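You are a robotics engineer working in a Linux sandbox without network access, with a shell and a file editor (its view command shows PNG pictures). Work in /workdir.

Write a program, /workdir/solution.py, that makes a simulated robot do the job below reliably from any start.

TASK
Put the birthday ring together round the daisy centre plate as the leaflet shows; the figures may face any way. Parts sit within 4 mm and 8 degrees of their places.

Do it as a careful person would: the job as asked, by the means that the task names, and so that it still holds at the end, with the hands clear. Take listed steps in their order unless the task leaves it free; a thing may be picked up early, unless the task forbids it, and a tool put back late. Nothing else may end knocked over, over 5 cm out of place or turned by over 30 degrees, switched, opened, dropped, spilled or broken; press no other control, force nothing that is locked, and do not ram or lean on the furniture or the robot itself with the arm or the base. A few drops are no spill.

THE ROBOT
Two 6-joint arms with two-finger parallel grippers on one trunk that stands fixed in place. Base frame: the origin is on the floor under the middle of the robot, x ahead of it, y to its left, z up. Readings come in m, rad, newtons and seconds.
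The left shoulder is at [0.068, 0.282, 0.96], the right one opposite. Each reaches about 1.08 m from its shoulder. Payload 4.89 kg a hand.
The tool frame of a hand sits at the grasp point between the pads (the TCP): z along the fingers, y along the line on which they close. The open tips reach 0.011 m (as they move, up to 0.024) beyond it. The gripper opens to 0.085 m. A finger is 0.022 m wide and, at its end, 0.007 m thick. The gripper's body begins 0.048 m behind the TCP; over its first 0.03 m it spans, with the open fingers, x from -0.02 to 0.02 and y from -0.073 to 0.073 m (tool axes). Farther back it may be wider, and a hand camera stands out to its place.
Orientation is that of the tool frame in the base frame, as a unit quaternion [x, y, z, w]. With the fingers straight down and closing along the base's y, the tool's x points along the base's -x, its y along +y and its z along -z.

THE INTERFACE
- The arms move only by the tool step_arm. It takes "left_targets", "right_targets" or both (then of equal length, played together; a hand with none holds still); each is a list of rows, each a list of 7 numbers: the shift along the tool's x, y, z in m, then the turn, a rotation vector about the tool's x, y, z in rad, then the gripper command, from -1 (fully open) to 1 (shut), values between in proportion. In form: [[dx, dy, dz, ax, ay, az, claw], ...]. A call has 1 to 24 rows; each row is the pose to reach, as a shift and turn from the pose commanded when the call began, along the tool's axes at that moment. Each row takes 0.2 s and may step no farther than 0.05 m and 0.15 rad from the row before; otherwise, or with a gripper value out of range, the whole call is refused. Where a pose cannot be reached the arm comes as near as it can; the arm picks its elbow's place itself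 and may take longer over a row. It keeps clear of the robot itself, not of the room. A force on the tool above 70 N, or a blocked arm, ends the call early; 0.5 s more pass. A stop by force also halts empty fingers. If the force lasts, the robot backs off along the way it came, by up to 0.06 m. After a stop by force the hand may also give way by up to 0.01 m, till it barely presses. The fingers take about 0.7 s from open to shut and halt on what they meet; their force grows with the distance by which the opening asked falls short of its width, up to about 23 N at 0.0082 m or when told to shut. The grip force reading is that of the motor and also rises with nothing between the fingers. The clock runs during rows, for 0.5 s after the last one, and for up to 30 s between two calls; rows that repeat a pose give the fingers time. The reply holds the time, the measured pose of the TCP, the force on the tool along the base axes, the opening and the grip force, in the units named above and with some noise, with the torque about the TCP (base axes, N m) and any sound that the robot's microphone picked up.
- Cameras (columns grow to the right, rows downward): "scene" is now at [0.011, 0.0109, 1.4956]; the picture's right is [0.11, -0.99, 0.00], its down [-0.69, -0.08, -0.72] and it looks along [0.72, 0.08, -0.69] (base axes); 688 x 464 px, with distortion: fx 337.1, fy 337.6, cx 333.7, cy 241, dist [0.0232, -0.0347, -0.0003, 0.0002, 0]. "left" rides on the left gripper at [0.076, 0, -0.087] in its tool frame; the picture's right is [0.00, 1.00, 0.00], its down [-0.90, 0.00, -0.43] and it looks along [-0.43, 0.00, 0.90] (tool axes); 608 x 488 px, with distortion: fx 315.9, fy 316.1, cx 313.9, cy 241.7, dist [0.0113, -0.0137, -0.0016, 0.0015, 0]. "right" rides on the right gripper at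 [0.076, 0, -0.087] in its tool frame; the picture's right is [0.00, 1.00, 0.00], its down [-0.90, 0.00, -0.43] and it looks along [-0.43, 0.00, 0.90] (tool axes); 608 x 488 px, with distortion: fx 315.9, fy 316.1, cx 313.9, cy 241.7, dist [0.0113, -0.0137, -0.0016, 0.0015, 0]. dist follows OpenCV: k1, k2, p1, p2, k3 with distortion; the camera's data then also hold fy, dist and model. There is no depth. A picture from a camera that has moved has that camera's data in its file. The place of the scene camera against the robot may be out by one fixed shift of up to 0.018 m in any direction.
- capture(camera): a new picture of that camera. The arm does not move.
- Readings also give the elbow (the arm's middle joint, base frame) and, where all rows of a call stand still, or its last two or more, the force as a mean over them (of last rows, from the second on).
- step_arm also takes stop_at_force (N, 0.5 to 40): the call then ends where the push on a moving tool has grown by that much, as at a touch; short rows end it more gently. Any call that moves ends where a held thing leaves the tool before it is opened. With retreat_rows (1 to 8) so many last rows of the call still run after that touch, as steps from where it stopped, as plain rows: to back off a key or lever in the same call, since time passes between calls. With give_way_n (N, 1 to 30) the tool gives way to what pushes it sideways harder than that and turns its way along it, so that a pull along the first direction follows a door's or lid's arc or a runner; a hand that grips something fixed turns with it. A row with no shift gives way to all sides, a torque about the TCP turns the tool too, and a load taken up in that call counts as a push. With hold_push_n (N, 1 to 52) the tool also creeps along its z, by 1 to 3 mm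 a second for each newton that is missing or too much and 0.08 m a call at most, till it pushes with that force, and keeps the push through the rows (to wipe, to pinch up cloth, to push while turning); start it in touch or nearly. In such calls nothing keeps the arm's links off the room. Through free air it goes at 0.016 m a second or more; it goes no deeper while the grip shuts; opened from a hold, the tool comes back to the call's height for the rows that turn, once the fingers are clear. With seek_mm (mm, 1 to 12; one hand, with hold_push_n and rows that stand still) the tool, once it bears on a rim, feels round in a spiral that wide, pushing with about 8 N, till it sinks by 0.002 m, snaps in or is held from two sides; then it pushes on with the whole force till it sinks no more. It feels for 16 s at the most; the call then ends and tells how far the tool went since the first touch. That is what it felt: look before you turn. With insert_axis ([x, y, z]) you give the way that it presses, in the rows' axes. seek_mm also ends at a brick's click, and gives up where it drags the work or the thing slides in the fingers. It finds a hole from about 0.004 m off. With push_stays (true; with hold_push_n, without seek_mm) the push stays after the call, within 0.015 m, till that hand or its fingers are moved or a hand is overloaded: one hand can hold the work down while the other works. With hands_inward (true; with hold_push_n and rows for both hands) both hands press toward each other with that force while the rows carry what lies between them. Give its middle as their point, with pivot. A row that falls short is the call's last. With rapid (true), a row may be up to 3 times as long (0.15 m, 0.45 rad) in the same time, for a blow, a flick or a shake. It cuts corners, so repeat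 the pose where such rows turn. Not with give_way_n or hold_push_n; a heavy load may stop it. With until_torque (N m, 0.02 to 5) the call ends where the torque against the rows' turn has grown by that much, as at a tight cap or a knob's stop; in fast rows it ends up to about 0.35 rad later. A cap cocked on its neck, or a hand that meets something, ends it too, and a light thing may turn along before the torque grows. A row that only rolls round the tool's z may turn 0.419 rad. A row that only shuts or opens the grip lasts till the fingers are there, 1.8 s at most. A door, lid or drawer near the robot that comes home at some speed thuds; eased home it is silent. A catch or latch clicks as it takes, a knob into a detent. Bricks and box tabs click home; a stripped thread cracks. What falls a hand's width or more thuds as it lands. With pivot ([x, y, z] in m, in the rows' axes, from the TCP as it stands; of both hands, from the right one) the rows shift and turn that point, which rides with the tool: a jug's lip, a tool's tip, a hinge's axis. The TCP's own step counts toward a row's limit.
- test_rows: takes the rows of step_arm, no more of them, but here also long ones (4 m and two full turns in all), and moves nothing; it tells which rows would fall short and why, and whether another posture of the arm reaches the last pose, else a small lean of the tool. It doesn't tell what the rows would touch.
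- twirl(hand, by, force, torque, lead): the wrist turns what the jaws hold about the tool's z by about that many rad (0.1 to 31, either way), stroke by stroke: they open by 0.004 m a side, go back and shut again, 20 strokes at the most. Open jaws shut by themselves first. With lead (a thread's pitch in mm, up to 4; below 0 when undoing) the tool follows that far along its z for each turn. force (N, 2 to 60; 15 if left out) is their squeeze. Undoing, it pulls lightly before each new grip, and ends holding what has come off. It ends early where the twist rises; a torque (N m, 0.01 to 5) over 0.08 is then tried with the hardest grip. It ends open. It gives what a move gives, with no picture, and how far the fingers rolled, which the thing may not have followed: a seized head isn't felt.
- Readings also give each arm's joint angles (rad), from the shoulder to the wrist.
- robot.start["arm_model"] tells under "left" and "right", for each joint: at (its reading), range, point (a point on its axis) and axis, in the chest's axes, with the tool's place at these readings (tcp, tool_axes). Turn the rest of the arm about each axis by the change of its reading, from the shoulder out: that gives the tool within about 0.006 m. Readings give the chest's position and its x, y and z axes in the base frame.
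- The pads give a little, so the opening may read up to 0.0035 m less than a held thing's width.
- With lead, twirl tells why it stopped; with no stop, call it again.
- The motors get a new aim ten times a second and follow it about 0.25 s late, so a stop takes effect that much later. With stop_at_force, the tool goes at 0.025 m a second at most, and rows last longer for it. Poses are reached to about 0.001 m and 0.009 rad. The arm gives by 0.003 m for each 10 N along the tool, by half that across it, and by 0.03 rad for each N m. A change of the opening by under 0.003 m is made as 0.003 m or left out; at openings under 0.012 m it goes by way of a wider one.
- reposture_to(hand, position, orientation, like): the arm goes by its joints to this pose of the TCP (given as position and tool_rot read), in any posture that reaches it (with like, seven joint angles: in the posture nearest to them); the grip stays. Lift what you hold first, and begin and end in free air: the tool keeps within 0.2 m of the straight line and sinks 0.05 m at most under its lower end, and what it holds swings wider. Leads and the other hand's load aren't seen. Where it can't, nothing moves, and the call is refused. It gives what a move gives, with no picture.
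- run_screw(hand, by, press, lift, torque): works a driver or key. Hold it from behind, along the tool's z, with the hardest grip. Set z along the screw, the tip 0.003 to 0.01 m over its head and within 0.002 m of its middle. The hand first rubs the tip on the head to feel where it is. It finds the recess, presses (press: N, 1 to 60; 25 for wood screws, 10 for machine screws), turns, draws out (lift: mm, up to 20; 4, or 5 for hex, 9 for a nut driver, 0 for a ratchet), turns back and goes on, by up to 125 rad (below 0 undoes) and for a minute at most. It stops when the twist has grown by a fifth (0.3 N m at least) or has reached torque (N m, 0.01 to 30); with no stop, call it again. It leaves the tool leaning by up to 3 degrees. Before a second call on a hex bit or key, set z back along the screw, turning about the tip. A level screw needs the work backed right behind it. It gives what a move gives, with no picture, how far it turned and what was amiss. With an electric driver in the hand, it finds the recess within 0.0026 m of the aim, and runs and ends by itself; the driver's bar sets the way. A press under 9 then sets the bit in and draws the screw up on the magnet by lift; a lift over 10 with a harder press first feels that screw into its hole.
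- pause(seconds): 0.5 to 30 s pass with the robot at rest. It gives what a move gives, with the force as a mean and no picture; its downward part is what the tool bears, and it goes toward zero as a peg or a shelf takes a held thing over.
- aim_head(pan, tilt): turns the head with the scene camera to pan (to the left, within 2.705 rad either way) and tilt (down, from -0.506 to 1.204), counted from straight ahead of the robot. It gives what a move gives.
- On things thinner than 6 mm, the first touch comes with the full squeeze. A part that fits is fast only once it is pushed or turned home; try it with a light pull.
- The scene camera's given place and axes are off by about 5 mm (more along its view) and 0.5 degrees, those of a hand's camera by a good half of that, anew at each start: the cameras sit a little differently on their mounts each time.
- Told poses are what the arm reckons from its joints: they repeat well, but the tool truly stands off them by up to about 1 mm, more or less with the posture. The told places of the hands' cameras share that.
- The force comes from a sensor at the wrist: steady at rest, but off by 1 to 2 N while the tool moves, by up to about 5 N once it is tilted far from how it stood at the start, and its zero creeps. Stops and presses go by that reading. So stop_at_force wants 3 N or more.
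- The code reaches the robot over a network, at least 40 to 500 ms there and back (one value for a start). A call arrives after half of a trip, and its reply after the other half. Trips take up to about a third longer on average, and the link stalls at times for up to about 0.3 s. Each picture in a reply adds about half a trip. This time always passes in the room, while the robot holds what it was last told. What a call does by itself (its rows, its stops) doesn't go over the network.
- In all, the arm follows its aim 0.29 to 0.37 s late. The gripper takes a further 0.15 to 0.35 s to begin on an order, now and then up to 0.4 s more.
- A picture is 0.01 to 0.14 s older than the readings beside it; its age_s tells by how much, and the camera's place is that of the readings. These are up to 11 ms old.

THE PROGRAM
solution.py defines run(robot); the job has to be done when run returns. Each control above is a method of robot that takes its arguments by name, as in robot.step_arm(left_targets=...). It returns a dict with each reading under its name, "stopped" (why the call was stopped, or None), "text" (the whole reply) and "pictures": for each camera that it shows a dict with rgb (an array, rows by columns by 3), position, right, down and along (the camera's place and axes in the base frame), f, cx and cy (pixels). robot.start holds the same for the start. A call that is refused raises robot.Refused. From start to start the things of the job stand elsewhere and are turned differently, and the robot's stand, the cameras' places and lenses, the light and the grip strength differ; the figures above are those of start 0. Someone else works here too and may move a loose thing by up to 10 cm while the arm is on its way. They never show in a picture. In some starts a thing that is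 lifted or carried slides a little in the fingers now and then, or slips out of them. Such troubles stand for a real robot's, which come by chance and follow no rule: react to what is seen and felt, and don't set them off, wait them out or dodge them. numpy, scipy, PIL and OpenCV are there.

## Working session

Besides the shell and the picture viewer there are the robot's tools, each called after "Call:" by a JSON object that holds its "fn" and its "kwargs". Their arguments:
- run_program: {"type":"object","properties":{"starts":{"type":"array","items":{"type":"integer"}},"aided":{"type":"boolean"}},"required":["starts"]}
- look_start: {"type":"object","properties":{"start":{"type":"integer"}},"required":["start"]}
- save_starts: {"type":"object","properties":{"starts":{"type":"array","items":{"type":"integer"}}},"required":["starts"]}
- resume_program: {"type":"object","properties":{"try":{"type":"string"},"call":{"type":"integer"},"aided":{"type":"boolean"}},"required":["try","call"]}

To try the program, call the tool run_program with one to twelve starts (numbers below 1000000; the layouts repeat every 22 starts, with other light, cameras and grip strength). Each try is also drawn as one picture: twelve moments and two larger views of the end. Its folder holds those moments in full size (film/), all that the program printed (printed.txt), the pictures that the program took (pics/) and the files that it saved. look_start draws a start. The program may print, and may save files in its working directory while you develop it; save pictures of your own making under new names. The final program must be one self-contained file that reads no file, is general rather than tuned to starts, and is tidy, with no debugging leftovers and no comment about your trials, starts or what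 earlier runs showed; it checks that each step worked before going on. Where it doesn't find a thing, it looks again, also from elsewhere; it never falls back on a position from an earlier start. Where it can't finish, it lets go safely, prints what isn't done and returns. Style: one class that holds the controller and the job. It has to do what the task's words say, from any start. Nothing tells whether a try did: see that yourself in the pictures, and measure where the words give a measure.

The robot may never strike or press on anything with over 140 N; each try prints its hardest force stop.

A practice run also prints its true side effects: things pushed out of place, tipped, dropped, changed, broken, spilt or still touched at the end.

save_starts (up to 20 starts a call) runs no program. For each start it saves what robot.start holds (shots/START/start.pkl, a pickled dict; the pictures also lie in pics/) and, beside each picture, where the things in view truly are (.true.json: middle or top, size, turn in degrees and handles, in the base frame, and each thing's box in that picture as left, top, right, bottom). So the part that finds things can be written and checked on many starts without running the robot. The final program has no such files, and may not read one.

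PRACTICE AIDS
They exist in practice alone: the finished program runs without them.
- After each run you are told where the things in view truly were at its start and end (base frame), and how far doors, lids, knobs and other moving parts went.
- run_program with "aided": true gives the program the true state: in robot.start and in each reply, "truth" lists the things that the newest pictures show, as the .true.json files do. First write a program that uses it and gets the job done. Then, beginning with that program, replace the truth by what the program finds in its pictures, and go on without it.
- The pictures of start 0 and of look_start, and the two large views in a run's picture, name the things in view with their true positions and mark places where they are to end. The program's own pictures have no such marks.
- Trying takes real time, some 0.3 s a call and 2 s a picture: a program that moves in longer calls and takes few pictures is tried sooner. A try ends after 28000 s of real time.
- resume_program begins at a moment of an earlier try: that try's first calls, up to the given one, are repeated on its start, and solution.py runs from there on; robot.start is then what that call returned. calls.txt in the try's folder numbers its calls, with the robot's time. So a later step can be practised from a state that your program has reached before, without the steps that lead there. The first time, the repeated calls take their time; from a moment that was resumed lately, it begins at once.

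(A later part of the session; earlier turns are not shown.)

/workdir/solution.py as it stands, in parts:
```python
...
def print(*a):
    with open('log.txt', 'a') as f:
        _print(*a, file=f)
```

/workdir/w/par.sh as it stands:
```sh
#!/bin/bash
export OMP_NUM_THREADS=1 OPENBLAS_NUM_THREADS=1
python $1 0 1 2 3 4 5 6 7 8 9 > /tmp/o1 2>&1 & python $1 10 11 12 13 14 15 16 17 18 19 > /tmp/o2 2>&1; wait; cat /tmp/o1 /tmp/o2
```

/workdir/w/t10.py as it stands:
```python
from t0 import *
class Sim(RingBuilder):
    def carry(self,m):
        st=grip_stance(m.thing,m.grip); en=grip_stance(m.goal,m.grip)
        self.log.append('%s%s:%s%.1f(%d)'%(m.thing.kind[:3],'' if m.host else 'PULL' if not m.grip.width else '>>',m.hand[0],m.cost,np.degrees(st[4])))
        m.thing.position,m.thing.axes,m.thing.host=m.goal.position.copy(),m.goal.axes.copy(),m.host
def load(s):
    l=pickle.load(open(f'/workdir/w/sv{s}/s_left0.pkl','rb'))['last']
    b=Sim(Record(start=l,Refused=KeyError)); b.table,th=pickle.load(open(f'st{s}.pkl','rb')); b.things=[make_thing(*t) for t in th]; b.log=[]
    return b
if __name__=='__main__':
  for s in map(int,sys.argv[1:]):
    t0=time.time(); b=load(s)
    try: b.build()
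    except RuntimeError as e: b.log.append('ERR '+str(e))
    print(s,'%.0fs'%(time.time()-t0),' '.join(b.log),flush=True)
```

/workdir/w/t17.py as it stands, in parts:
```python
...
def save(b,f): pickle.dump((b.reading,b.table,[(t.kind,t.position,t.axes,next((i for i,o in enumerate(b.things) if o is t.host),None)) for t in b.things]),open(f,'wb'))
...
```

```bash
cd /workdir/w && time ./par.sh t10.py | cut -c1-330; cp sol.py ../solution.py; cd .. && python -c "import solution; print('ok')"
```

```text
0 13s gre:l1.4(8) yel:l1.0(15) ora>>:l5.9(15) ora:l2.6(-14) blu:l1.2(-7) hol:l1.6(14) hol:l0.1(0) hol:l0.1(0) hol>>:r2.5(0) hol:l0.0(0) dai:r2.0(22) hea:l0.0(0) fir:l0.0(0) lad>>:r3.6(0) lad:l0.8(15) can:l1.7(22) can:r0.8(14) can:l0.8(15) can:r0.8(7)
1 9s gre:l1.8(-8) hol>>:l0.3(8) yel:l0.9(15) ora:l2.6(15) blu:l0.9(-15) hol:l0.3(8) hol:l0.4(8) hol:r0.3(8) hol:l1.8(22) hea:l0.3(7) dai:r0.2(0) lad:l0.0(0) fir:l0.0(0) can:l0.8(14) can:r0.8(14) can:r0.0(0) can:r0.0(0)
2 12s pla>>:r0.1(0) yel:l1.9(15) gre:l0.9(15) ora:l1.1(-15) blu:l0.4(8) hol:l0.1(0) hol:l0.1(0) hol:l0.1(0) hol:r0.0(0) dai:r0.8(15) hea>>:r4.5(22) hea:r0.0(0) fir:r1.7(22) lad>>:r4.9(40) lad:l0.2(7) can:r0.7(7) can:r0.2(7) can:r0.0(0) can:r0.0(0)
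3 9s yel:l1.1(-15) gre:l0.2(0) ora:l1.9(14) blu:l0.5(-8) hol:l0.1(0) hol:r0.1(0) hol:l1.7(22) hol:r2.9(29) hea:r0.3(8) dai:r0.0(0) lad:l0.3(8) fir:l0.2(7) can:l0.2(8) can:r0.2(7) can:r0.0(0) can:r0.0(0)
4 12s yel:l1.5(8) gre:l0.4(8) ora>>:l5.4(-29) blu:l1.0(-15) ora:l0.9(8) hol:l0.8(15) hol:l0.2(8) hol:r3.0(29) hol:r3.9(29) dai:r3.1(29) hea:l0.1(0) fir:r0.8(14) lad>>:r4.7(21) lad:l0.2(8) can:l0.8(14) can:l0.2(8) can:l0.8(15) can:r0.2(8)
5 14s yel:l1.9(8) gre:l0.5(8) oraPULL:l7.6(35) ora>>:l6.5(8) ora:l3.4(22) blu:l0.9(15) hol:l1.7(22) hol:l0.2(8) hol:l0.1(0) hol:l0.0(0) hea:l0.1(0) can>>:r0.2(8) dai>>:r6.4(41) dai:l0.8(15) lad:l1.0(15) fir>>:r2.6(0) fir:l0.1(0) can:l1.7(22) can:l1.9(22) can:r1.6(21) can:r0.8(14)
6 12s yel:l1.6(8) gre:l0.4(8) ora>>:l4.1(22) blu:l0.5(8) ora:l0.2(-8) hol:l0.8(15) hol:l0.1(0) hol:l0.0(0) hol:r0.0(0) dai:l2.9(29) hea:l1.3(15) lad:l0.2(0) fir>>:l3.9(34) fir:r0.0(0) can:l0.8(14) can:l1.0(15) can:r0.0(0) can:r0.0(0)
7 9s gre:l1.8(15) yel:l0.4(8) blu:l1.7(0) ora:l0.3(0) hol:l0.8(15) hol:l2.3(22) hol:r0.8(14) hol:r1.3(14) hea:l3.5(29) dai>>:l4.3(22) dai:l0.0(0) fir:r1.2(15) lad:l0.1(0) can:l0.8(14) can:l0.8(15) can:r0.8(14) can:r0.2(8)
8 12s pla>>:l0.2(8) yel:l1.6(8) gre:l0.7(8) oraPULL:l5.4(29) ora>>:l5.9(-8) ora:l3.1(15) blu:l1.0(-8) hol:l1.6(15) hol:l0.2(8) hol:l0.8(15) hol:r1.1(14) dai:r3.5(29) hea:l0.1(0) lad:l0.9(15) fir:l0.0(0) can:l1.7(21) can:l0.8(14) can:l1.7(22) can:r1.6(15)
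9 13s yel>>:l5.9(40) yel:l1.1(8) gre:l0.2(0) ora:l3.7(8) blu:l1.2(-14) hol:l0.1(0) hol:r0.1(0) hol:l0.2(8) hol:r3.8(29) hea:r0.1(0) dai:r0.0(0) lad:l3.9(29) fir:r1.2(14) can:l0.8(15) can:r0.2(8) can:r0.0(0) can:r0.0(0)
10 11s gre:l0.4(8) yel:l0.4(7) blu:l0.5(8) ora:l0.4(7) hol:l0.0(0) hol:l0.1(0) hol:l1.7(22) hol:r0.2(8) dai:r3.8(29) hea>>:r4.0(15) hea:l0.0(0) lad:l0.1(0) fir:r0.0(0) can:l0.2(7) can:l0.3(8) can:r0.0(0) can:r0.0(0)
11 10s pla>>:l0.1(0) yel:l2.5(15) hea>>:l0.0(0) gre:l0.3(0) ora:l3.4(8) blu:l0.4(-8) hol:l0.8(15) hol:l0.1(0) hol:r0.2(8) hol>>:r2.6(8) hol:l0.0(0) dai:l0.3(8) hea:l0.0(0) lad:l3.5(29) fir:r2.5(22) can:l0.8(15) can:l0.8(15) can:r0.6(7) can:r0.2(8)
12 12s yel:l1.9(8) gre:l0.4(8) ora>>:l3.9(0) blu:l1.1(-8) ora:l0.4(8) hol:l0.8(15) hol:l0.3(7) hol:l0.0(0) hol:r0.2(8) dai:l1.1(15) hea>>:r4.6(22) hea:l0.0(0) lad:l0.2(0) fir:l0.0(0) can:l0.8(15) can:l1.6(22) can:r1.7(21) can:r0.2(8)
13 11s gre:l0.7(0) yel:l0.4(-8) ora:l0.7(0) blu:l0.4(8) hol:l0.1(0) hol:l0.1(0) hol:l0.2(8) hol:l0.8(14) hea:l0.1(0) dai>>:l3.8(29) dai:l0.0(0) lad:l0.7(8) fir>>:r4.4(-34) fir:l0.0(0) can:l1.9(22) can:r1.7(22) can:r0.6(8) can:r0.2(7)
14 13s gre:l0.5(8) yel:l0.4(8) blu:l0.4(-8) hol>>:l0.7(7) ora>>:l3.9(14) ora:l0.6(0) hol:l0.3(8) hol:l0.1(0) hol:l0.0(0) hol:l0.2(8) hea:r0.1(0) dai>>:r4.6(22) dai:l0.0(0) fir:r2.9(29) lad>>:r3.5(-29) lad:l0.0(0) can:l1.1(14) can:l2.2(21) can:r0.8(15) can:r0.2(8)
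15 12s yel:l2.6(8) gre:l0.3(0) ora>>:l5.4(22) ora:l1.8(8) blu:l0.2(0) hol:l0.8(8) hol:l0.1(0) hol:l0.0(0) hol:l0.0(0) hea:l2.9(29) dai:l0.3(7) lad:l0.3(8) fir:l0.2(8) can:l0.8(15) can:l0.3(8) can:l0.8(15) can:r0.8(15)
16 8s yel:l1.0(15) gre:l0.4(8) ora:l1.2(0) blu:l0.5(8) hol:l0.4(8) hol:l0.8(15) hol:r0.3(8) hol:r1.9(22) hea:l2.4(22) dai:l0.8(0) fir:r0.2(8) lad:l0.0(0) can:l0.8(15) can:l1.7(22) can:r0.2(8) can:r0.0(0)
17 10s pla>>:l0.0(0) yel:l1.7(-15) gre:l0.5(7) blu:l1.5(8) ora:l0.5(8) hol:r0.0(0) hol:r0.0(0) hol:l0.0(0) hol:r1.0(15) dai:r2.1(8) hea>>:r3.9(8) hea:r0.0(0) fir:r0.8(14) lad:l0.7(8) can:r0.8(15) can:r0.0(0) can:r0.0(0) can:r0.0(0)
18 17s pla>>:l0.2(8) gre:l1.3(-7) hea>>:l0.0(0) yel:l0.6(8) blu:r7.4(35) ora:l1.7(8) hol:l1.8(22) hol:l0.2(7) hol:l0.2(0) hol:l0.2(8) dai:l0.0(0) hea:l0.0(0) fir:l1.7(22) lad:l0.9(15) can:l2.1(22) can:l3.5(29) can:r1.2(15) can:r0.4(8)
19 10s gre:l1.4(8) yel:l0.6(-8) ora:l1.3(8) hol>>:r0.0(0) blu:l1.1(0) hol:r0.1(0) hol:l0.1(0) hol:l0.8(15) hol:l1.7(22) dai:l0.8(15) hea:r0.4(8) fir:r0.0(0) lad>>:r4.4(-15) lad:l0.2(7) can:l0.0(0) can:l0.0(0) can:l0.0(0) can:r0.0(0)
ok
real	1m55.754s
user	3m41.595s
sys	0m5.305s
```

Call:
{"fn": "run_program", "kwargs": {"starts": [20,21,45,46,49,50], "aided": false}}

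```text
start 20: the program ran to its end; ended at 635 s after 339 calls; force stops 0; side effects: none; picture: runs/023_start20/film.png
truly, at the start (base frame, m): daisy centre plate middle [0.822, 0.137, 0.75], turned 93.0 degrees; green ring piece middle [0.865, 0.379, 0.75], turned -2.0 degrees; brass candle holder middle [0.688, -0.004, 0.752], turned -100.0 degrees; cream candle middle [0.857, -0.066, 0.779], turned -90.0 degrees; heart figure middle [0.786, -0.303, 0.764], turned 49.0 degrees; yellow ring piece middle [0.666, 0.301, 0.75], turned 5.0 degrees; brass candle holder middle [0.686, 0.158, 0.752], turned -108.0 degrees; cream candle middle [0.857, -0.119, 0.779], turned -90.0 degrees; daisy figure middle [0.929, -0.187, 0.767], turned 45.0 degrees; orange ring piece middle [1.005, 0.396, 0.75], turned -74.0 degrees; brass candle holder middle [0.883, 0.002, 0.752], turned -101.0 degrees; cream candle middle [0.857, -0.172, 0.779], turned -90.0 degrees; ladybird figure middle [0.969, 0.054, 0.77], turned -29.0 degrees; blue ring piece middle [0.764, 0.345, 0.75], turned 0.0 degrees; brass candle holder middle [0.874, -0.357, 0.752], turned -16.0 degrees; cream candle middle [0.857, -0.225, 0.779], turned -90.0 degrees
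truly, at the end (base frame, m): daisy centre plate middle [0.822, 0.136, 0.75], turned 93.0 degrees; green ring piece middle [0.741, 0.132, 0.75], turned -178.0 degrees; brass candle holder middle [0.907, 0.106, 0.759], turned -68.0 degrees; cream candle middle [0.851, 0.221, 0.787], turned -69.0 degrees; heart figure middle [0.74, 0.097, 0.771], turned 30.0 degrees; yellow ring piece middle [0.826, 0.055, 0.75], turned -86.0 degrees; brass candle holder middle [0.738, 0.166, 0.759], turned -124.0 degrees; cream candle middle [0.907, 0.106, 0.787], turned -73.0 degrees; daisy figure middle [0.861, 0.055, 0.774], turned 15.0 degrees; orange ring piece middle [0.903, 0.14, 0.75], turned 2.0 degrees; brass candle holder middle [0.852, 0.221, 0.759], turned -58.0 degrees; cream candle middle [0.792, 0.05, 0.787], turned -72.0 degrees; ladybird figure middle [0.904, 0.175, 0.777], turned 0.0 degrees; blue ring piece middle [0.818, 0.217, 0.75], turned 93.0 degrees; brass candle holder middle [0.792, 0.05, 0.759], turned 6.0 degrees; cream candle middle [0.738, 0.167, 0.787], turned -69.0 degrees
The ring is complete.

start 21: the program ran to its end; ended at 740 s after 360 calls; force stops 0; side effects: none; picture: runs/023_start21/film.png
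truly, at the start (base frame, m): daisy centre plate middle [0.898, 0.121, 0.75], turned -79.0 degrees; green ring piece middle [0.85, 0.345, 0.75], turned 0.0 degrees; brass candle holder middle [0.757, 0.094, 0.752], turned 23.0 degrees; cream candle middle [0.857, -0.066, 0.779], turned -90.0 degrees; heart figure middle [0.798, -0.28, 0.764], turned 36.0 degrees; yellow ring piece middle [0.679, 0.354, 0.75], turned 0.0 degrees; brass candle holder middle [0.921, -0.01, 0.752], turned -145.0 degrees; cream candle middle [0.857, -0.119, 0.779], turned -90.0 degrees; daisy figure middle [0.698, 0.13, 0.767], turned -51.0 degrees; orange ring piece middle [0.958, 0.35, 0.75], turned -17.0 degrees; brass candle holder middle [0.709, 0.018, 0.752], turned 85.0 degrees; cream candle middle [0.857, -0.172, 0.779], turned -90.0 degrees; ladybird figure middle [0.647, -0.043, 0.77], turned 131.0 degrees; blue ring piece middle [0.764, 0.345, 0.75], turned 0.0 degrees; brass candle holder middle [0.959, -0.149, 0.752], turned 74.0 degrees; cream candle middle [0.857, -0.225, 0.779], turned -90.0 degrees
truly, at the end (base frame, m): daisy centre plate middle [0.898, 0.12, 0.75], turned -80.0 degrees; green ring piece middle [0.818, 0.106, 0.75], turned -170.0 degrees; cream candle middle [0.986, 0.102, 0.787], turned -84.0 degrees; heart figure middle [0.821, 0.072, 0.771], turned 29.0 degrees; yellow ring piece middle [0.912, 0.041, 0.75], turned -79.0 degrees; cream candle middle [0.917, 0.208, 0.787], turned -64.0 degrees; daisy figure middle [0.946, 0.044, 0.774], turned -15.0 degrees; orange ring piece middle [0.977, 0.135, 0.75], turned 10.0 degrees; brass candle holder middle [0.879, 0.032, 0.759], turned 87.0 degrees; cream candle middle [0.879, 0.031, 0.787],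 turned -65.0 degrees; ladybird figure middle [0.973, 0.17, 0.777], turned 165.0 degrees; blue ring piece middle [0.884, 0.2, 0.75], turned 100.0 degrees; brass candle holder middle [0.81, 0.14, 0.759], turned 79.0 degrees; cream candle middle [0.81, 0.14, 0.787], turned -59.0 degrees; fir figure middle [0.85, 0.196, 0.778], turned 41.0 degrees; door lever middle [0.489, 0.602, 1.021], turned to -0.0 degrees (shut 0.0, open 40.0)
truly, parts that move: door lever turns from 0 (shut) to 40 (open) degrees: -0 at the start, -0 to -0 on the way, -0 at the end
The ring is complete.

start 45: the program ran to its end; ended at 656 s after 340 calls; force stops 0; side effects: none; picture: runs/023_start45/film.png
truly, at the start (base frame, m): daisy centre plate middle [0.756, 0.13, 0.75], turned -5.0 degrees; green ring piece middle [0.933, 0.228, 0.75], turned -10.0 degrees; brass candle holder middle [0.966, 0.057, 0.752], turned 86.0 degrees; cream candle middle [0.857, -0.066, 0.779], turned -90.0 degrees; heart figure middle [0.864, 0.006, 0.764], turned -175.0 degrees; yellow ring piece middle [0.666, 0.363, 0.75], turned -1.0 degrees; brass candle holder middle [0.678, -0.263, 0.752], turned 114.0 degrees; cream candle middle [0.857, -0.119, 0.779], turned -90.0 degrees; daisy figure middle [0.831, -0.289, 0.767], turned 80.0 degrees; orange ring piece middle [1.01, 0.382, 0.75], turned 96.0 degrees; brass candle holder middle [0.717, 0.004, 0.752], turned 17.0 degrees; cream candle middle [0.857, -0.172, 0.779], turned -90.0 degrees; ladybird figure middle [0.64, -0.086, 0.77], turned -17.0 degrees; blue ring piece middle [0.8, 0.37, 0.75], turned 19.0 degrees; brass candle holder middle [0.92, -0.132, 0.752], turned 71.0 degrees; cream candle middle [0.857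, -0.225, 0.779], turned -90.0 degrees
truly, at the end (base frame, m): daisy centre plate middle [0.756, 0.129, 0.75], turned -5.0 degrees; green ring piece middle [0.675, 0.137, 0.75], turned 175.0 degrees; brass candle holder middle [0.714, 0.05, 0.759], turned 97.0 degrees; cream candle middle [0.798, 0.209, 0.787], turned -58.0 degrees; heart figure middle [0.669, 0.102, 0.771], turned 165.0 degrees; yellow ring piece middle [0.749, 0.049, 0.75], turned -96.0 degrees; brass candle holder middle [0.799, 0.209, 0.759], turned 156.0 degrees; cream candle middle [0.713, 0.051, 0.787], turned -75.0 degrees; daisy figure middle [0.782, 0.044, 0.774], turned 30.0 degrees; orange ring piece middle [0.837, 0.123, 0.75], turned -5.0 degrees; brass candle holder middle [0.836, 0.088, 0.759], turned 83.0 degrees; cream candle middle [0.676, 0.171, 0.787], turned -70.0 degrees; ladybird figure middle [0.842, 0.157, 0.777], turned -15.0 degrees; blue ring piece middle [0.764, 0.21, 0.75], turned 85.0 degrees; brass candle holder middle [0.676, 0.171, 0.759], turned 87.0 degrees; cream candle middle [0.836, 0.089, 0.787], turned -63.0 degrees
The ring is complete.

start 46: the program ran to its end; ended at 893 s after 474 calls; force stops 0; side effects: none; picture: runs/023_start46/film.png
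truly, at the start (base frame, m): daisy centre plate middle [0.692, 0.112, 0.75], turned -170.0 degrees; green ring piece middle [0.787, 0.361, 0.75], turned 172.0 degrees; brass candle holder middle [0.614, -0.106, 0.752], turned -82.0 degrees; cream candle middle [0.857, -0.066, 0.779], turned -90.0 degrees; heart figure middle [0.959, -0.087, 0.764], turned 128.0 degrees; yellow ring piece middle [0.687, 0.393, 0.75], turned 3.0 degrees; brass candle holder middle [0.684, -0.092, 0.752], turned 76.0 degrees; cream candle middle [0.857, -0.119, 0.779], turned -90.0 degrees; daisy figure middle [0.887, 0.015, 0.767], turned -155.0 degrees; orange ring piece middle [0.96, 0.377, 0.75], turned 167.0 degrees; brass candle holder middle [0.651, -0.265, 0.752], turned -10.0 degrees; cream candle middle [0.857, -0.172, 0.779], turned -90.0 degrees; ladybird figure middle [1.014, -0.001, 0.77], turned 53.0 degrees; blue ring piece middle [0.899, 0.124, 0.75], turned -87.0 degrees; brass candle holder middle [0.663, -0.021, 0.752], turned 157.0 degrees; cream candle middle [0.857, -0.225, 0.779], turned -90.0 degrees
truly, at the end (base frame, m): daisy centre plate middle [0.716, 0.112, 0.75], turned -171.0 degrees; green ring piece middle [0.703, 0.192, 0.75], turned 100.0 degrees; brass candle holder middle [0.806, 0.092, 0.759], turned -114.0 degrees; cream candle middle [0.737, 0.201, 0.787], turned -59.0 degrees; heart figure middle [0.669, 0.189, 0.771], turned -149.0 degrees; yellow ring piece middle [0.636, 0.099, 0.75], turned -170.0 degrees; brass candle holder middle [0.628, 0.132, 0.759], turned 56.0 degrees; cream candle middle [0.806, 0.092, 0.787], turned -69.0 degrees; daisy figure middle [0.64, 0.064, 0.774], turned -150.0 degrees; orange ring piece middle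 [0.729, 0.032, 0.75], turned -81.0 degrees; brass candle holder middle [0.696, 0.025, 0.759], turned 19.0 degrees; cream candle middle [0.627, 0.132, 0.787], turned -68.0 degrees; ladybird figure middle [0.763, 0.035, 0.777], turned -15.0 degrees; blue ring piece middle [0.797, 0.125, 0.75], turned 11.0 degrees; brass candle holder middle [0.737, 0.2, 0.759], turned -100.0 degrees; cream candle middle [0.696, 0.025, 0.787], turned -67.0 degrees
Setback: the green is not where it was
Setback: the candle did not stay where it was put
Setback: the holder is not where it was
Setback: the holder is not where it was
The ring is complete.

start 49: the program ran to its end; ended at 1092 s after 593 calls; force stops 0; side effects: none; picture: runs/023_start49/film.png
truly, at the start (base frame, m): daisy centre plate middle [0.894, 0.147, 0.75], turned 179.0 degrees; green ring piece middle [0.9, 0.345, 0.75], turned 0.0 degrees; brass candle holder middle [0.715, 0.13, 0.752], turned -89.0 degrees; cream candle middle [0.907, -0.066, 0.779], turned -90.0 degrees; heart figure middle [0.764, 0.007, 0.764], turned 40.0 degrees; yellow ring piece middle [0.723, 0.375, 0.75], turned 3.0 degrees; brass candle holder middle [0.71, -0.179, 0.752], turned -80.0 degrees; cream candle middle [0.907, -0.119, 0.779], turned -90.0 degrees; daisy figure middle [1.037, -0.041, 0.767], turned -59.0 degrees; orange ring piece middle [1.032, 0.335, 0.75], turned -4.0 degrees; brass candle holder middle [0.702, 0.08, 0.752], turned 8.0 degrees; cream candle middle [0.907, -0.172, 0.779], turned -90.0 degrees; ladybird figure middle [0.731, 0.217, 0.77], turned -27.0 degrees; blue ring piece middle [0.813, 0.368, 0.75], turned 179.0 degrees; brass candle holder middle [0.763, 0.067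, 0.752], turned -56.0 degrees; cream candle middle [0.907, -0.225, 0.779], turned -90.0 degrees
truly, at the end (base frame, m): daisy centre plate middle [0.892, 0.147, 0.75], turned 178.0 degrees; green ring piece middle [0.811, 0.15, 0.75], turned 178.0 degrees; brass candle holder middle [0.81, 0.184, 0.759], turned -94.0 degrees; cream candle middle [0.929, 0.228, 0.787], turned -58.0 degrees; heart figure middle [0.807, 0.116, 0.771], turned -14.0 degrees; yellow ring piece middle [0.888, 0.066, 0.75], turned -93.0 degrees; brass candle holder middle [0.974, 0.109, 0.759], turned -66.0 degrees; cream candle middle [0.974, 0.11, 0.787], turned -70.0 degrees; daisy figure middle [0.922, 0.062, 0.774], turned -15.0 degrees; orange ring piece middle [0.973, 0.144, 0.75], turned -2.0 degrees; brass candle holder middle [0.854, 0.065, 0.759], turned 51.0 degrees; cream candle middle [0.809, 0.184, 0.787], turned -67.0 degrees; ladybird figure middle [0.976, 0.178, 0.777], turned -15.0 degrees; blue ring piece middle [0.895, 0.227, 0.75], turned 88.0 degrees; brass candle holder middle [0.929, 0.228, 0.759], turned -44.0 degrees; cream candle middle [0.853, 0.065, 0.787], turned -68.0 degrees
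truly, parts that move: door lever turns from 0 (shut) to 40 (open) degrees: -0 at the start, -0 to -0 on the way, -0 at the end; door turns from 0 (shut) to 100 (open) degrees: 0 at the start, 0 to 0 on the way, 0 at the end
Setback: the holder is not where it was
Setback: the daisy slipped out of the fingers
Setback: the daisy does not go in
The ring is complete.

start 50: the program ran to its end; ended at 699 s after 360 calls; force stops 0; side effects: none; picture: runs/023_start50/film.png
truly, at the start (base frame, m): daisy centre plate middle [0.833, 0.079, 0.75], turned -84.0 degrees; green ring piece middle [0.875, 0.331, 0.75], turned -8.0 degrees; brass candle holder middle [0.836, -0.318, 0.752], turned -70.0 degrees; cream candle middle [0.833, -0.096, 0.779], turned -107.0 degrees; heart figure middle [0.945, 0.219, 0.764], turned 99.0 degrees; yellow ring piece middle [0.661, 0.359, 0.75], turned 177.0 degrees; brass candle holder middle [0.656, 0.202, 0.752], turned 124.0 degrees; cream candle middle [0.818, -0.146, 0.779], turned -107.0 degrees; daisy figure middle [0.967, 0.007, 0.767], turned 148.0 degrees; orange ring piece middle [0.987, 0.411, 0.75], turned -175.0 degrees; brass candle holder middle [0.68, 0.022, 0.752], turned 12.0 degrees; cream candle middle [0.803, -0.197, 0.779], turned -107.0 degrees; ladybird figure middle [0.782, 0.216, 0.77], turned -100.0 degrees; blue ring piece middle [0.764, 0.345, 0.75], turned 0.0 degrees; brass candle holder middle [0.62, 0.061, 0.752], turned -163.0 degrees; cream candle middle [0.788, -0.248, 0.779], turned -107.0 degrees
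truly, at the end (base frame, m): daisy centre plate middle [0.834, 0.078, 0.75], turned -84.0 degrees; green ring piece middle [0.843, -0.002, 0.75], turned -84.0 degrees; brass candle holder middle [0.809, -0.008, 0.759], turned -53.0 degrees; cream candle middle [0.859, 0.165, 0.787], turned -97.0 degrees; heart figure middle [0.877, -0.001, 0.771], turned 165.0 degrees; yellow ring piece middle [0.914, 0.086, 0.75], turned 6.0 degrees; brass candle holder middle [0.919, 0.052, 0.759], turned 108.0 degrees; cream candle middle [0.919, 0.052, 0.787], turned -91.0 degrees; daisy figure middle [0.913, 0.12, 0.774], turned 165.0 degrees; orange ring piece middle [0.825, 0.159, 0.75], turned 96.0 degrees; brass candle holder middle [0.748, 0.104, 0.759], turned 6.0 degrees; cream candle middle [0.749, 0.105, 0.787], turned -76.0 degrees; ladybird figure middle [0.791, 0.158, 0.777], turned 164.0 degrees; blue ring piece middle [0.754, 0.07, 0.75], turned -175.0 degrees; brass candle holder middle [0.859, 0.165, 0.759], turned -174.0 degrees; cream candle middle [0.809, -0.008, 0.787], turned -110.0 degrees
The ring is complete.
```

View /workdir/runs/023_start20/film.png

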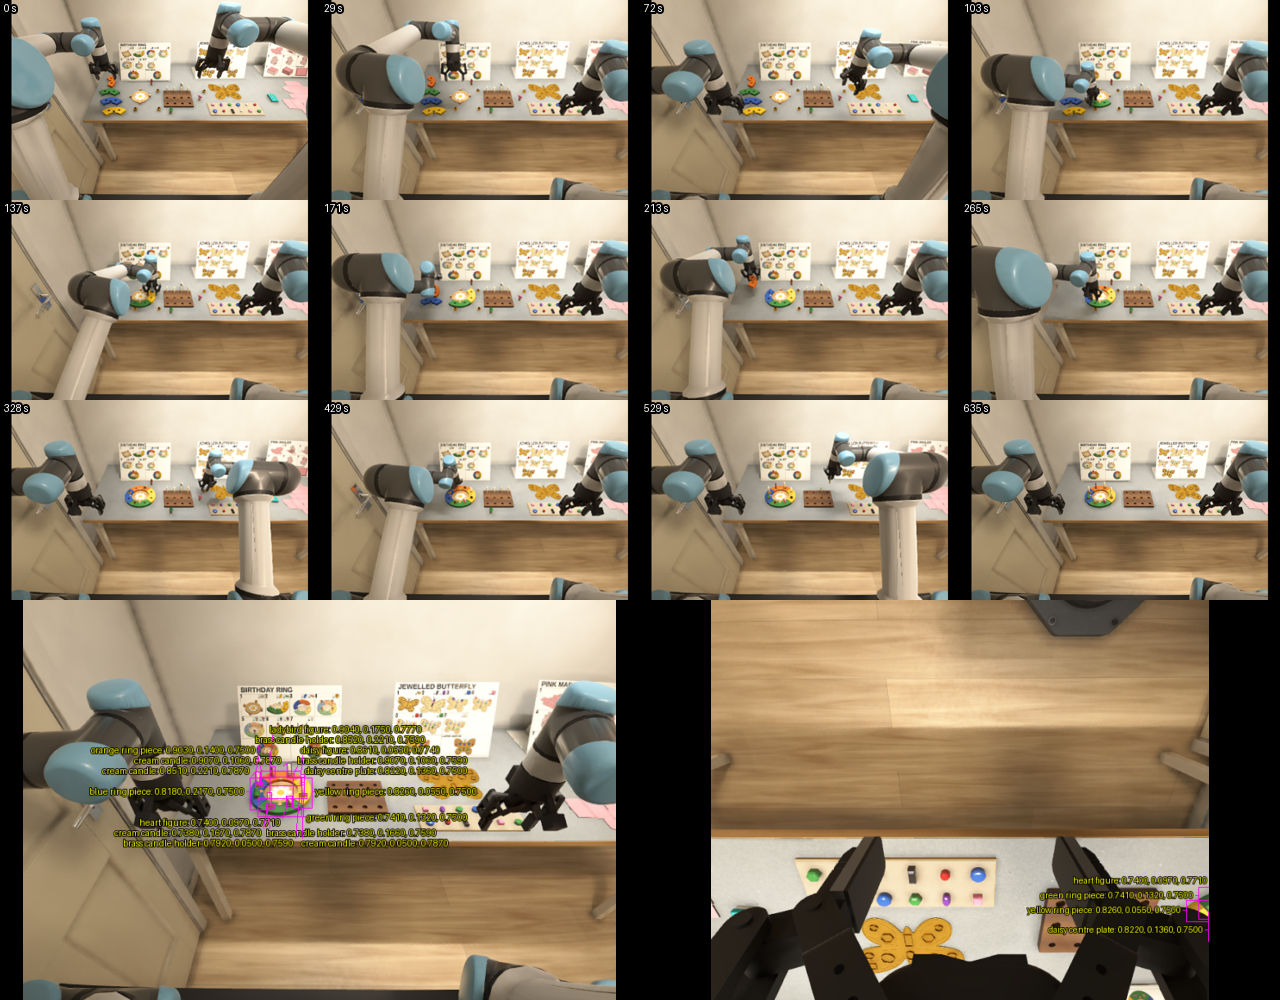

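```bash
cd /workdir; cmp solution.py w/sol.py && echo same; ls runs/023_start20 runs/023_start20/film; ls runs/023_start20/pics | head -20; ls runs/023_start46/pics | wc -l
```

```text
same
runs/023_start20:
calls.txt
film
film.png
pics
printed.txt
solution.py

runs/023_start20/film:
00_0s.png
01_29s.png
02_72s.png
03_103s.png
04_137s.png
05_171s.png
06_213s.png
07_265s.png
08_328s.png
09_429s.png
10_529s.png
11_635s.png
000_left.json
000_left.png
000_right.json
000_right.png
000_scene.json
000_scene.png
003_left.json
003_left.png
006_left.json
006_left.png
008_left.json
008_left.png
011_left.json
011_left.png
015_left.json
015_left.png
017_left.json
017_left.png
020_left.json
020_left.png
264
```

```bash
cd /workdir/w; cat > v1.py <<'E'
import sys,glob,json,re,numpy as np,cv2
from PIL import Image
def cam(f):
    j=json.load(open(f.replace('.png','.json'))); return j
def proj(j,p):
    A=np.c_[j['right'],j['down'],j['along']]; q=(np.array(p)-j['position'])@A
    return np.array([q[0]/q[2]*j['f']+j['cx'],q[1]/q[2]*j['f']+j['cy']]),q[2]
tiles=[]
for d in sys.argv[1:]:
    best=None
    for f in sorted(glob.glob(f'/workdir/runs/{d}/pics/*_left.png'))[:60]:
        j=cam(f); u,z=proj(j,(1.1,0.2,0.86))
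        if z>0.1:
            s=np.linalg.norm(u-(304,200))
            if best is None or s<best[0]: best=(s,f)
    print(best); tiles.append(np.array(Image.open(best[1]).convert('RGB')))
Image.fromarray(np.hstack(tiles)).save('a.png')
E
python v1.py 023_start20 023_start21
```

```text
(np.float64(164.39606156504243), '/workdir/runs/023_start20/pics/006_left.png')
(np.float64(167.15808288529797), '/workdir/runs/023_start21/pics/006_left.png')
```

View /workdir/w/a.png

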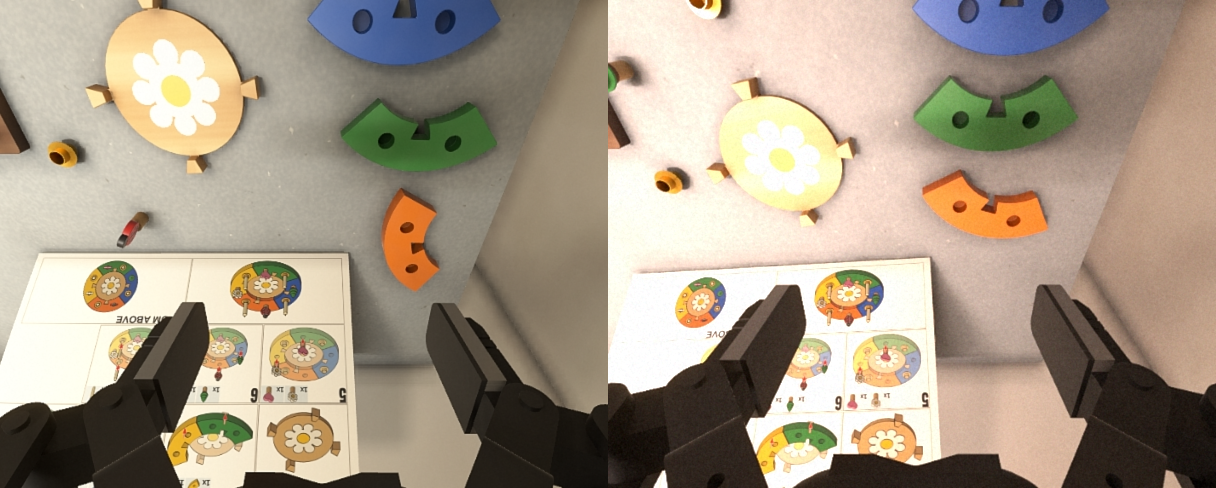

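```bash
cd /workdir/w; python - <<'E'
import numpy as np,cv2
from PIL import Image
t=[]
for s in (20,21,45):
    im=np.array(Image.open(f'/workdir/runs/023_start{s}/pics/006_left.png').convert('RGB'))[::-1,::-1]
    t.append(cv2.resize(im[0:270,200:608],None,fx=1.5,fy=1.5,interpolation=cv2.INTER_CUBIC))
Image.fromarray(np.hstack(t)).save('a.png')
E
cat > v2.py <<'E'
"""final ring of each run, from the last survey"""
import sys,glob,json,re,numpy as np,cv2
from PIL import Image
def proj(j,p):
    A=np.c_[j['right'],j['down'],j['along']]; q=(np.array(p)-j['position'])@A
    return np.array([q[0]/q[2]*j['f']+j['cx'],q[1]/q[2]*j['f']+j['cy']]),q[2]
tiles=[]
args=sys.argv[2:]
for a in args:
    s,x,y=a.split(','); c=np.array([float(x),float(y),0.765])
    fs=sorted(glob.glob(f'/workdir/runs/{sys.argv[1]}_start{s}/pics/*_left.png')+glob.glob(f'/workdir/runs/{sys.argv[1]}_start{s}/pics/*_right.png'))[-13:]
    best=None
    for f in fs:
        j=json.load(open(f.replace('.png','.json')))
        pts=[proj(j,c+(0.12*np.cos(t),0.12*np.sin(t),0)) for t in np.arange(12)*np.pi/6]
        u=np.array([p[0] for p in pts]); z=min(p[1] for p in pts)
        if z<0.05: continue
        bad=np.sum((u[:,0]<0)|(u[:,0]>608)|(u[:,1]<0)|(u[:,1]>310))
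        sc=bad*100-np.ptp(u[:,1])*0.2
        if best is None or sc<best[0]: best=(sc,f,u)
    im=np.array(Image.open(best[1]).convert('RGB')); u=best[2]; m=(u.max(0)+u.min(0))/2; h=np.ptp(u,axis=0).max()/2+15
    k=220/h; T=np.float32([[k,0,220-k*m[0]],[0,k,220-k*m[1]]])
    t=cv2.warpAffine(im,T,(440,440),flags=cv2.INTER_CUBIC); cv2.putText(t,s,(5,25),0,0.9,(255,0,255),2); tiles.append(t)
while len(tiles)%3: tiles.append(np.zeros_like(tiles[0]))
Image.fromarray(np.vstack([np.hstack(tiles[i:i+3]) for i in range(0,len(tiles),3)])).save('b.png')
E
python v2.py 023 20,0.822,0.136 21,0.898,0.12 45,0.756,0.129 46,0.716,0.112 49,0.892,0.147 50,0.834,0.078
```

```text
(no output)
```

View /workdir/w/a.png

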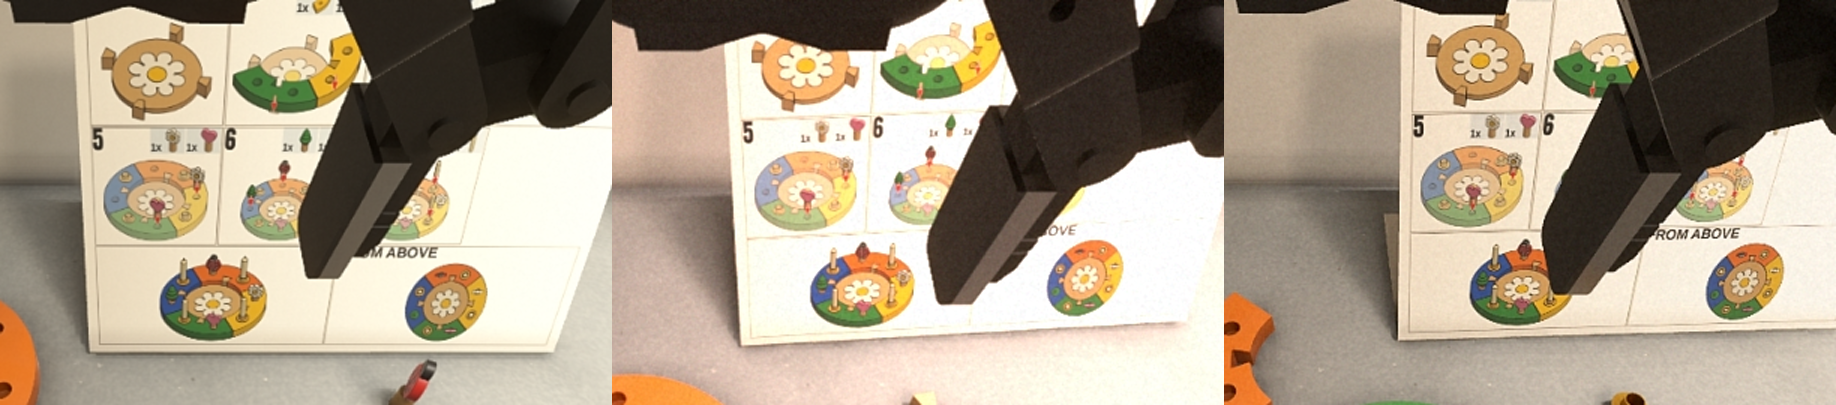

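View /workdir/w/b.png

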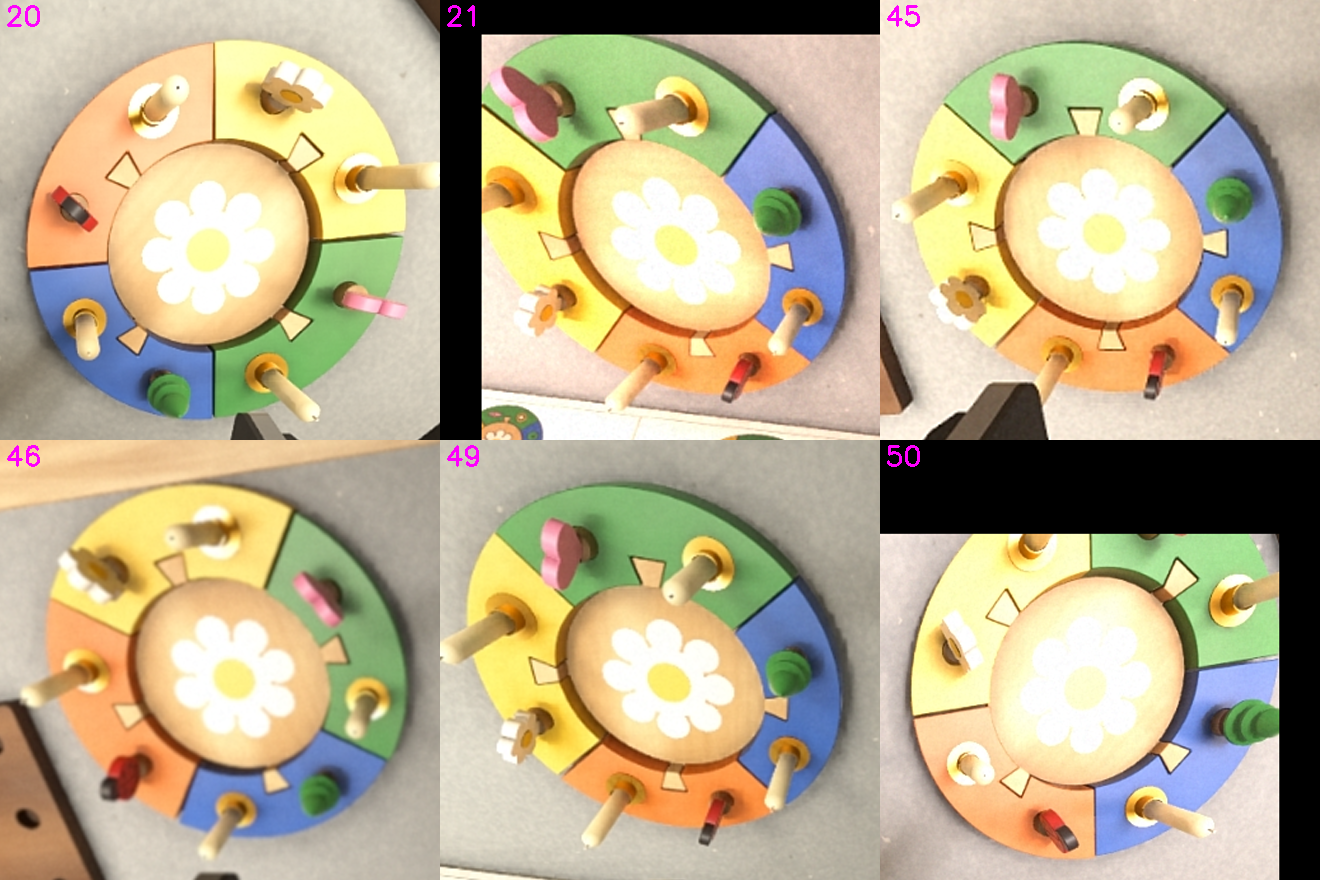

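```bash
cd /workdir; head -c 1500 runs/023_start46/calls.txt; echo; cat runs/023_start46/printed.txt; echo; awk '{print $1,$2,$3,$4}' runs/023_start46/calls.txt | grep -c capture; ls runs/023_start46/pics/*.png | sed 's/.*\///; s/.png//' | tr '\n' ' '; echo; grep -n -i "stop" runs/023_start49/calls.txt | cut -c1-200 | head -5
```

```text
1 2.4 s step_arm
2 4.0 s step_arm
3 4.1 s capture
4 6.2 s step_arm
5 6.3 s capture
6 10.4 s step_arm
7 10.5 s capture
8 14.6 s step_arm
9 14.7 s capture
10 18.0 s step_arm
11 21.2 s step_arm
12 21.3 s capture
13 24.4 s step_arm
14 24.5 s capture
15 28.8 s step_arm
16 28.9 s capture
17 31.8 s step_arm
18 34.8 s step_arm
19 34.9 s capture
20 37.0 s step_arm
21 37.1 s capture
22 41.2 s step_arm
23 41.3 s capture
24 45.4 s step_arm
25 45.5 s capture
26 49.8 s step_arm
27 49.9 s capture
28 52.6 s step_arm
29 52.8 s capture
30 69.2 s step_arm
31 72.2 s step_arm
32 73.6 s step_arm
33 73.7 s capture
34 75.2 s step_arm
35 77.2 s step_arm
36 79.0 s step_arm
37 79.1 s capture
38 81.4 s step_arm
39 83.1 s step_arm
40 84.5 s step_arm
41 84.6 s capture
42 87.2 s step_arm
43 91.0 s step_arm
44 94.6 s step_arm
45 96.2 s step_arm
46 96.3 s capture
47 98.0 s step_arm
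48 99.8 s step_arm
49 102.2 s step_arm
50 102.4 s capture
51 104.3 s step_arm
52 107.8 s step_arm
53 111.4 s step_arm
54 113.0 s step_arm
55 113.1 s capture
56 114.6 s step_arm
57 118.8 s step_arm
58 120.4 s step_arm
59 121.8 s step_arm
60 121.9 s capture
61 123.7 s step_arm
62 127.3 s step_arm
63 130.9 s step_arm
64 132.5 s step_arm
65 132.6 s capture
66 134.3 s step_arm
67 134.4 s capture
68 138.3 s step_arm
69 138.4 s capture
70 140.5 s step_arm
71 140.7 s capture
72 144.7 s step_arm
73 144.9 s capture
74 148.8 s step_arm
75 148.9 s capture
76 152.0 s step_arm
77 154.8 s step_arm
78 154.9 s capture
79 157.4 s step_arm
80 157.5 
Setback: the green is not where it was
Setback: the candle did not stay where it was put
Setback: the holder is not where it was
Setback: the holder is not where it was
The ring is complete.

129
000_left 000_right 000_scene 003_left 006_left 008_left 011_left 015_left 017_left 020_left 024_right 026_right 029_right 031_right 034_right 036_right 041_right 046_right 051_right 058_left 063_left 069_left 076_left 082_left 084_left 087_left 089_left 091_left 094_left 097_left 100_left 102_left 106_right 108_right 110_right 113_right 115_right 117_right 123_left 128_left 132_left 138_left 143_left 147_left 152_left 157_left 162_left 166_left 171_left 176_left 182_left 192_left 197_left 202_left 212_left 217_left 221_left 231_left 237_left 242_right 252_right 257_right 261_right 269_right 274_right 278_right 287_right 293_right 297_right 304_right 310_right 313_right 322_right 328_right 331_right 340_right 346_right 350_left 357_left 363_left 366_right 373_right 379_right 381_right 388_right 394_right 400_right 403_left 405_left 407_left 409_left 412_left 414_left 417_left 420_right 422_right 424_right 426_right 428_right 430_right 433_right 441_right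 446_right 449_left 451_left 453_left 455_left 459_left 461_left 463_left 466_right 468_right 470_right 472_right 474_right 476_right 480_right 487_right 492_right 495_left 497_left 499_left 502_left 505_left 507_left 509_left 512_right 514_right 516_right 518_right 520_right 522_right 
```

```bash
cd /workdir/w; cat dbg.py; cat tile.py mont.py | head -50
```

```text
# ======================================================================= debugging wrapper
import pickle, time, traceback
np.set_printoptions(precision=1, suppress=True, linewidth=200)
NAMES = {'daisy centre plate': 'plate', 'brass candle holder': 'holder', 'cream candle': 'candle'}


class Debug(RingBuilder):
    looks = 0
    truth = []
    seen = {}

    def say(self, *a):
        print('%6.1f' % self.reading['clock'], *a)

    def look(self, hand):
        if self.looks > MOST_LOOKS:
            raise SystemExit
        view = super().look(hand)
        self.looks += 1
        self.truth = self.reading.get('truth') or []
        self.truth = self.truth.get('things', []) if isinstance(self.truth, dict) else self.truth
        self.seen.update({(t['name'], tuple(t['centre'])): t for t in self.truth if t.get('tilt', 0) > 4})
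        pic = {k: v for k, v in self.reading['pictures'][hand].items() if k != 'rgb'}
        reading = {k: v for k, v in self.reading.items() if k != 'pictures'}
        ix = lambda t: next((i for i, o in enumerate(self.things) if o is t), None)
        things = [(t.kind, t.position.copy(), t.axes.copy(), ix(t.host)) for t in self.things]
        load = self.load and {**vars(self.load), 'thing': ix(self.load.thing)}
        table = {**vars(self.table), 'clutter': np.packbits(self.table.clutter)}
        import sys
        with open('look%03d.pkl' % self.looks, 'wb') as f:
            pickle.dump(dict(hand=hand, pic=pic, reading=reading, things=things, load=load, mount=self.mount, table=table,
                             calibrated=self.calibrated, why=sys._getframe(1).f_code.co_name), f)
        return view

    def off(self, thing):
        best = None
        for t in self.truth:
            kind = NAMES.get(t['name'], t['name'].split()[0])
            if kind == thing.kind:
                mid = {'holder': 12, 'candle': 35, 'fir': 31, 'heart': 24, 'daisy': 26.5, 'ladybird': 29.5, 'plate': 10}.get(kind, 10)
                c = in_base(thing, np.array([-9.5 * (kind in RING_ORDER), 0, mid]) * MM)
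                f = max(thing.shape.folds, 1)
                e = np.r_[(c - t['centre']) * 1000, np.degrees(wrap(f * (heading(thing.axes) - np.radians(t.get('yaw', 0)))) / f) * (thing.shape.folds > 0)]
                if best is None or np.linalg.norm(e[:3]) < np.linalg.norm(best[:3]):
                    best, tilt = e, t.get('tilt')
        return '' if best is None else 'err %s tilt %s' % (best, tilt)

    def take_stock(self, views):
        super().take_stock(views)
        self.say('stock z %.4f' % self.table.z, 'unseen', self.unseen(), ' '.join('%s%s%d' % (t.kind[:2], '*' * bool(t.host), t.mark * 100) for t in self.things))
        for t in self.seen.values():
            self.say('  TRUE', t['name'], t['centre'], 'yaw', t['yaw'], 'tilt', t['tilt'], t['foot_top_z'])
        self.seen = {}
        if STOP_UNSEEN and self.unseen():
            raise SystemExit

    def search(self, guess, views):
        t = super().search(guess, views)
        if len(views) > 13:
            self.say('  #%d close' % self.looks, t.kind, len(views) - 13, '%.2f -> %.2f' % (guess.mark, t.mark), middle(t) * 1000, np.degrees(attitude(t)), self.off(t))
        return t

    def carry(self, move):
        self.say('MOVE', move.thing.kind, move.hand, 'to', move.host.kind if move.host else 'table', 'cost %.1f' % move.cost,
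                 move.thing.position[:2] * 1000, move.goal.position[:2] * 1000, np.degrees(grip_stance(move.thing, move.grip)[3:]), np.degrees(grip_stance(move.goal, move.grip)[3:]),
                 *([] if is_upright(move.thing) else ['LEAN %.0f->%.0f w%.0f' % (*np.degrees([attitude(move.thing)[1], attitude(move.goal)[1]]), move.grip.width * 1000)]))
        super().carry(move)

    def confirm(self, thing, view, *a, **k):
        before = thing.position.copy()
        ok = super().confirm(thing, view, *a, **k)
        self.say('  #%d confirm' % self.looks, thing.kind, ok, getattr(self, 'last_fit', ''), 'moved', (thing.position - before) * 1000, self.off(thing))
        return ok

    def check_load(self, view):
        p, a = self.load.position.copy(), self.load.axes.copy()
        r = super().check_load(view)
        if self.load:
            self.say('  #%d load' % self.looks, r, 'moved', (self.load.position - p) * 1000, np.degrees(Rotation.from_matrix(self.load.axes @ a.T).as_rotvec()), self.off(self.load.thing), 'open %.1f' % (self.reading[self.load.hand + '_opening'] * 1000))
        return r

    def track_load(self):
        load = self.load
        try:
            super().track_load()
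        except RuntimeError:
            self.say('  SLIP', load.thing.kind, 'from', load.thing.position * 1000, 'tcp rise %.1f' % ((self.pose(load.hand)[0][2] - self.grasp_z) * 1000), self.reading['stopped'])
            raise

    def grasp(self, hand, thing, grip):
        self.grasp_z = self.pose(hand)[0][2]
        super().grasp(hand, thing, grip)

    def survey(self):
        self.seen = {}
        super().survey()

    def feel_down(self, hand, stance, step):
        r = super().feel_down(hand, stance, step)
        self.say('  feel %.1f' % (r * 1000), (self.pose(hand)[0] - stance[:3])[:2] * 1000, 'stop' if self.reading['stopped'] else '', np.array(self.reading[hand + '_wrist_force']))
        return r


_fit = fit_edges
def fit_edges(*a, **k):
    r = _fit(*a, **k)
    Debug.last_fit = '%.2f/%d' % r[:2]
    return r


MOST_LOOKS = 220
STOP_UNSEEN = False


def run(robot):
    try:
        Debug(robot).run()
    except SystemExit:
        print('stopped for study')
import cv2,sys,numpy as np
out=sys.argv[1]; cols=int(sys.argv[2]); sc=float(sys.argv[3]); fs=sys.argv[4:]
ims=[]
for f in fs:
    im=cv2.imread(f)
    im=cv2.resize(im,None,fx=sc,fy=sc,interpolation=cv2.INTER_CUBIC if sc>1 else cv2.INTER_AREA)
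    cv2.putText(im,f.split('/')[-1],(5,18),0,0.55,(0,0,255),2); ims.append(im)
h=max(i.shape[0] for i in ims); w=max(i.shape[1] for i in ims)
rows=(len(ims)+cols-1)//cols
o=np.zeros((rows*h,cols*w,3),np.uint8)
for k,i in enumerate(ims): o[k//cols*h:k//cols*h+i.shape[0],k%cols*w:k%cols*w+i.shape[1]]=i
cv2.imwrite(out,o)
import cv2,numpy as np,json
for k in range(0,20,4):
    ims=[]
    for s in range(k,k+4):
        im=cv2.imread(f'shots/{s}/pics/000_scene.png'); cv2.putText(im,str(s),(10,30),0,1,(0,0,255),2); ims.append(im)
    cv2.imwrite(f'w/m{k}.png',np.vstack([np.hstack(ims[:2]),np.hstack(ims[2:])]))
for s in range(20):
    seen={}
    for c in ('scene','left','right'):
        for t in json.load(open(f'shots/{s}/pics/000_{c}.true.json'))['things']:
            seen[(t['name'],tuple(t['centre']))]=t
    print('---',s)
    for (n,c),t in sorted(seen.items()): print('  ',n,c,t['size'],t['yaw'])
```

```bash
cd /workdir/runs/023_start46/pics; python /workdir/w/tile.py /workdir/w/a.png 3 0.8 394_right.png 400_right.png 441_right.png 446_right.png 487_right.png 492_right.png
```

```text
(no output)
```

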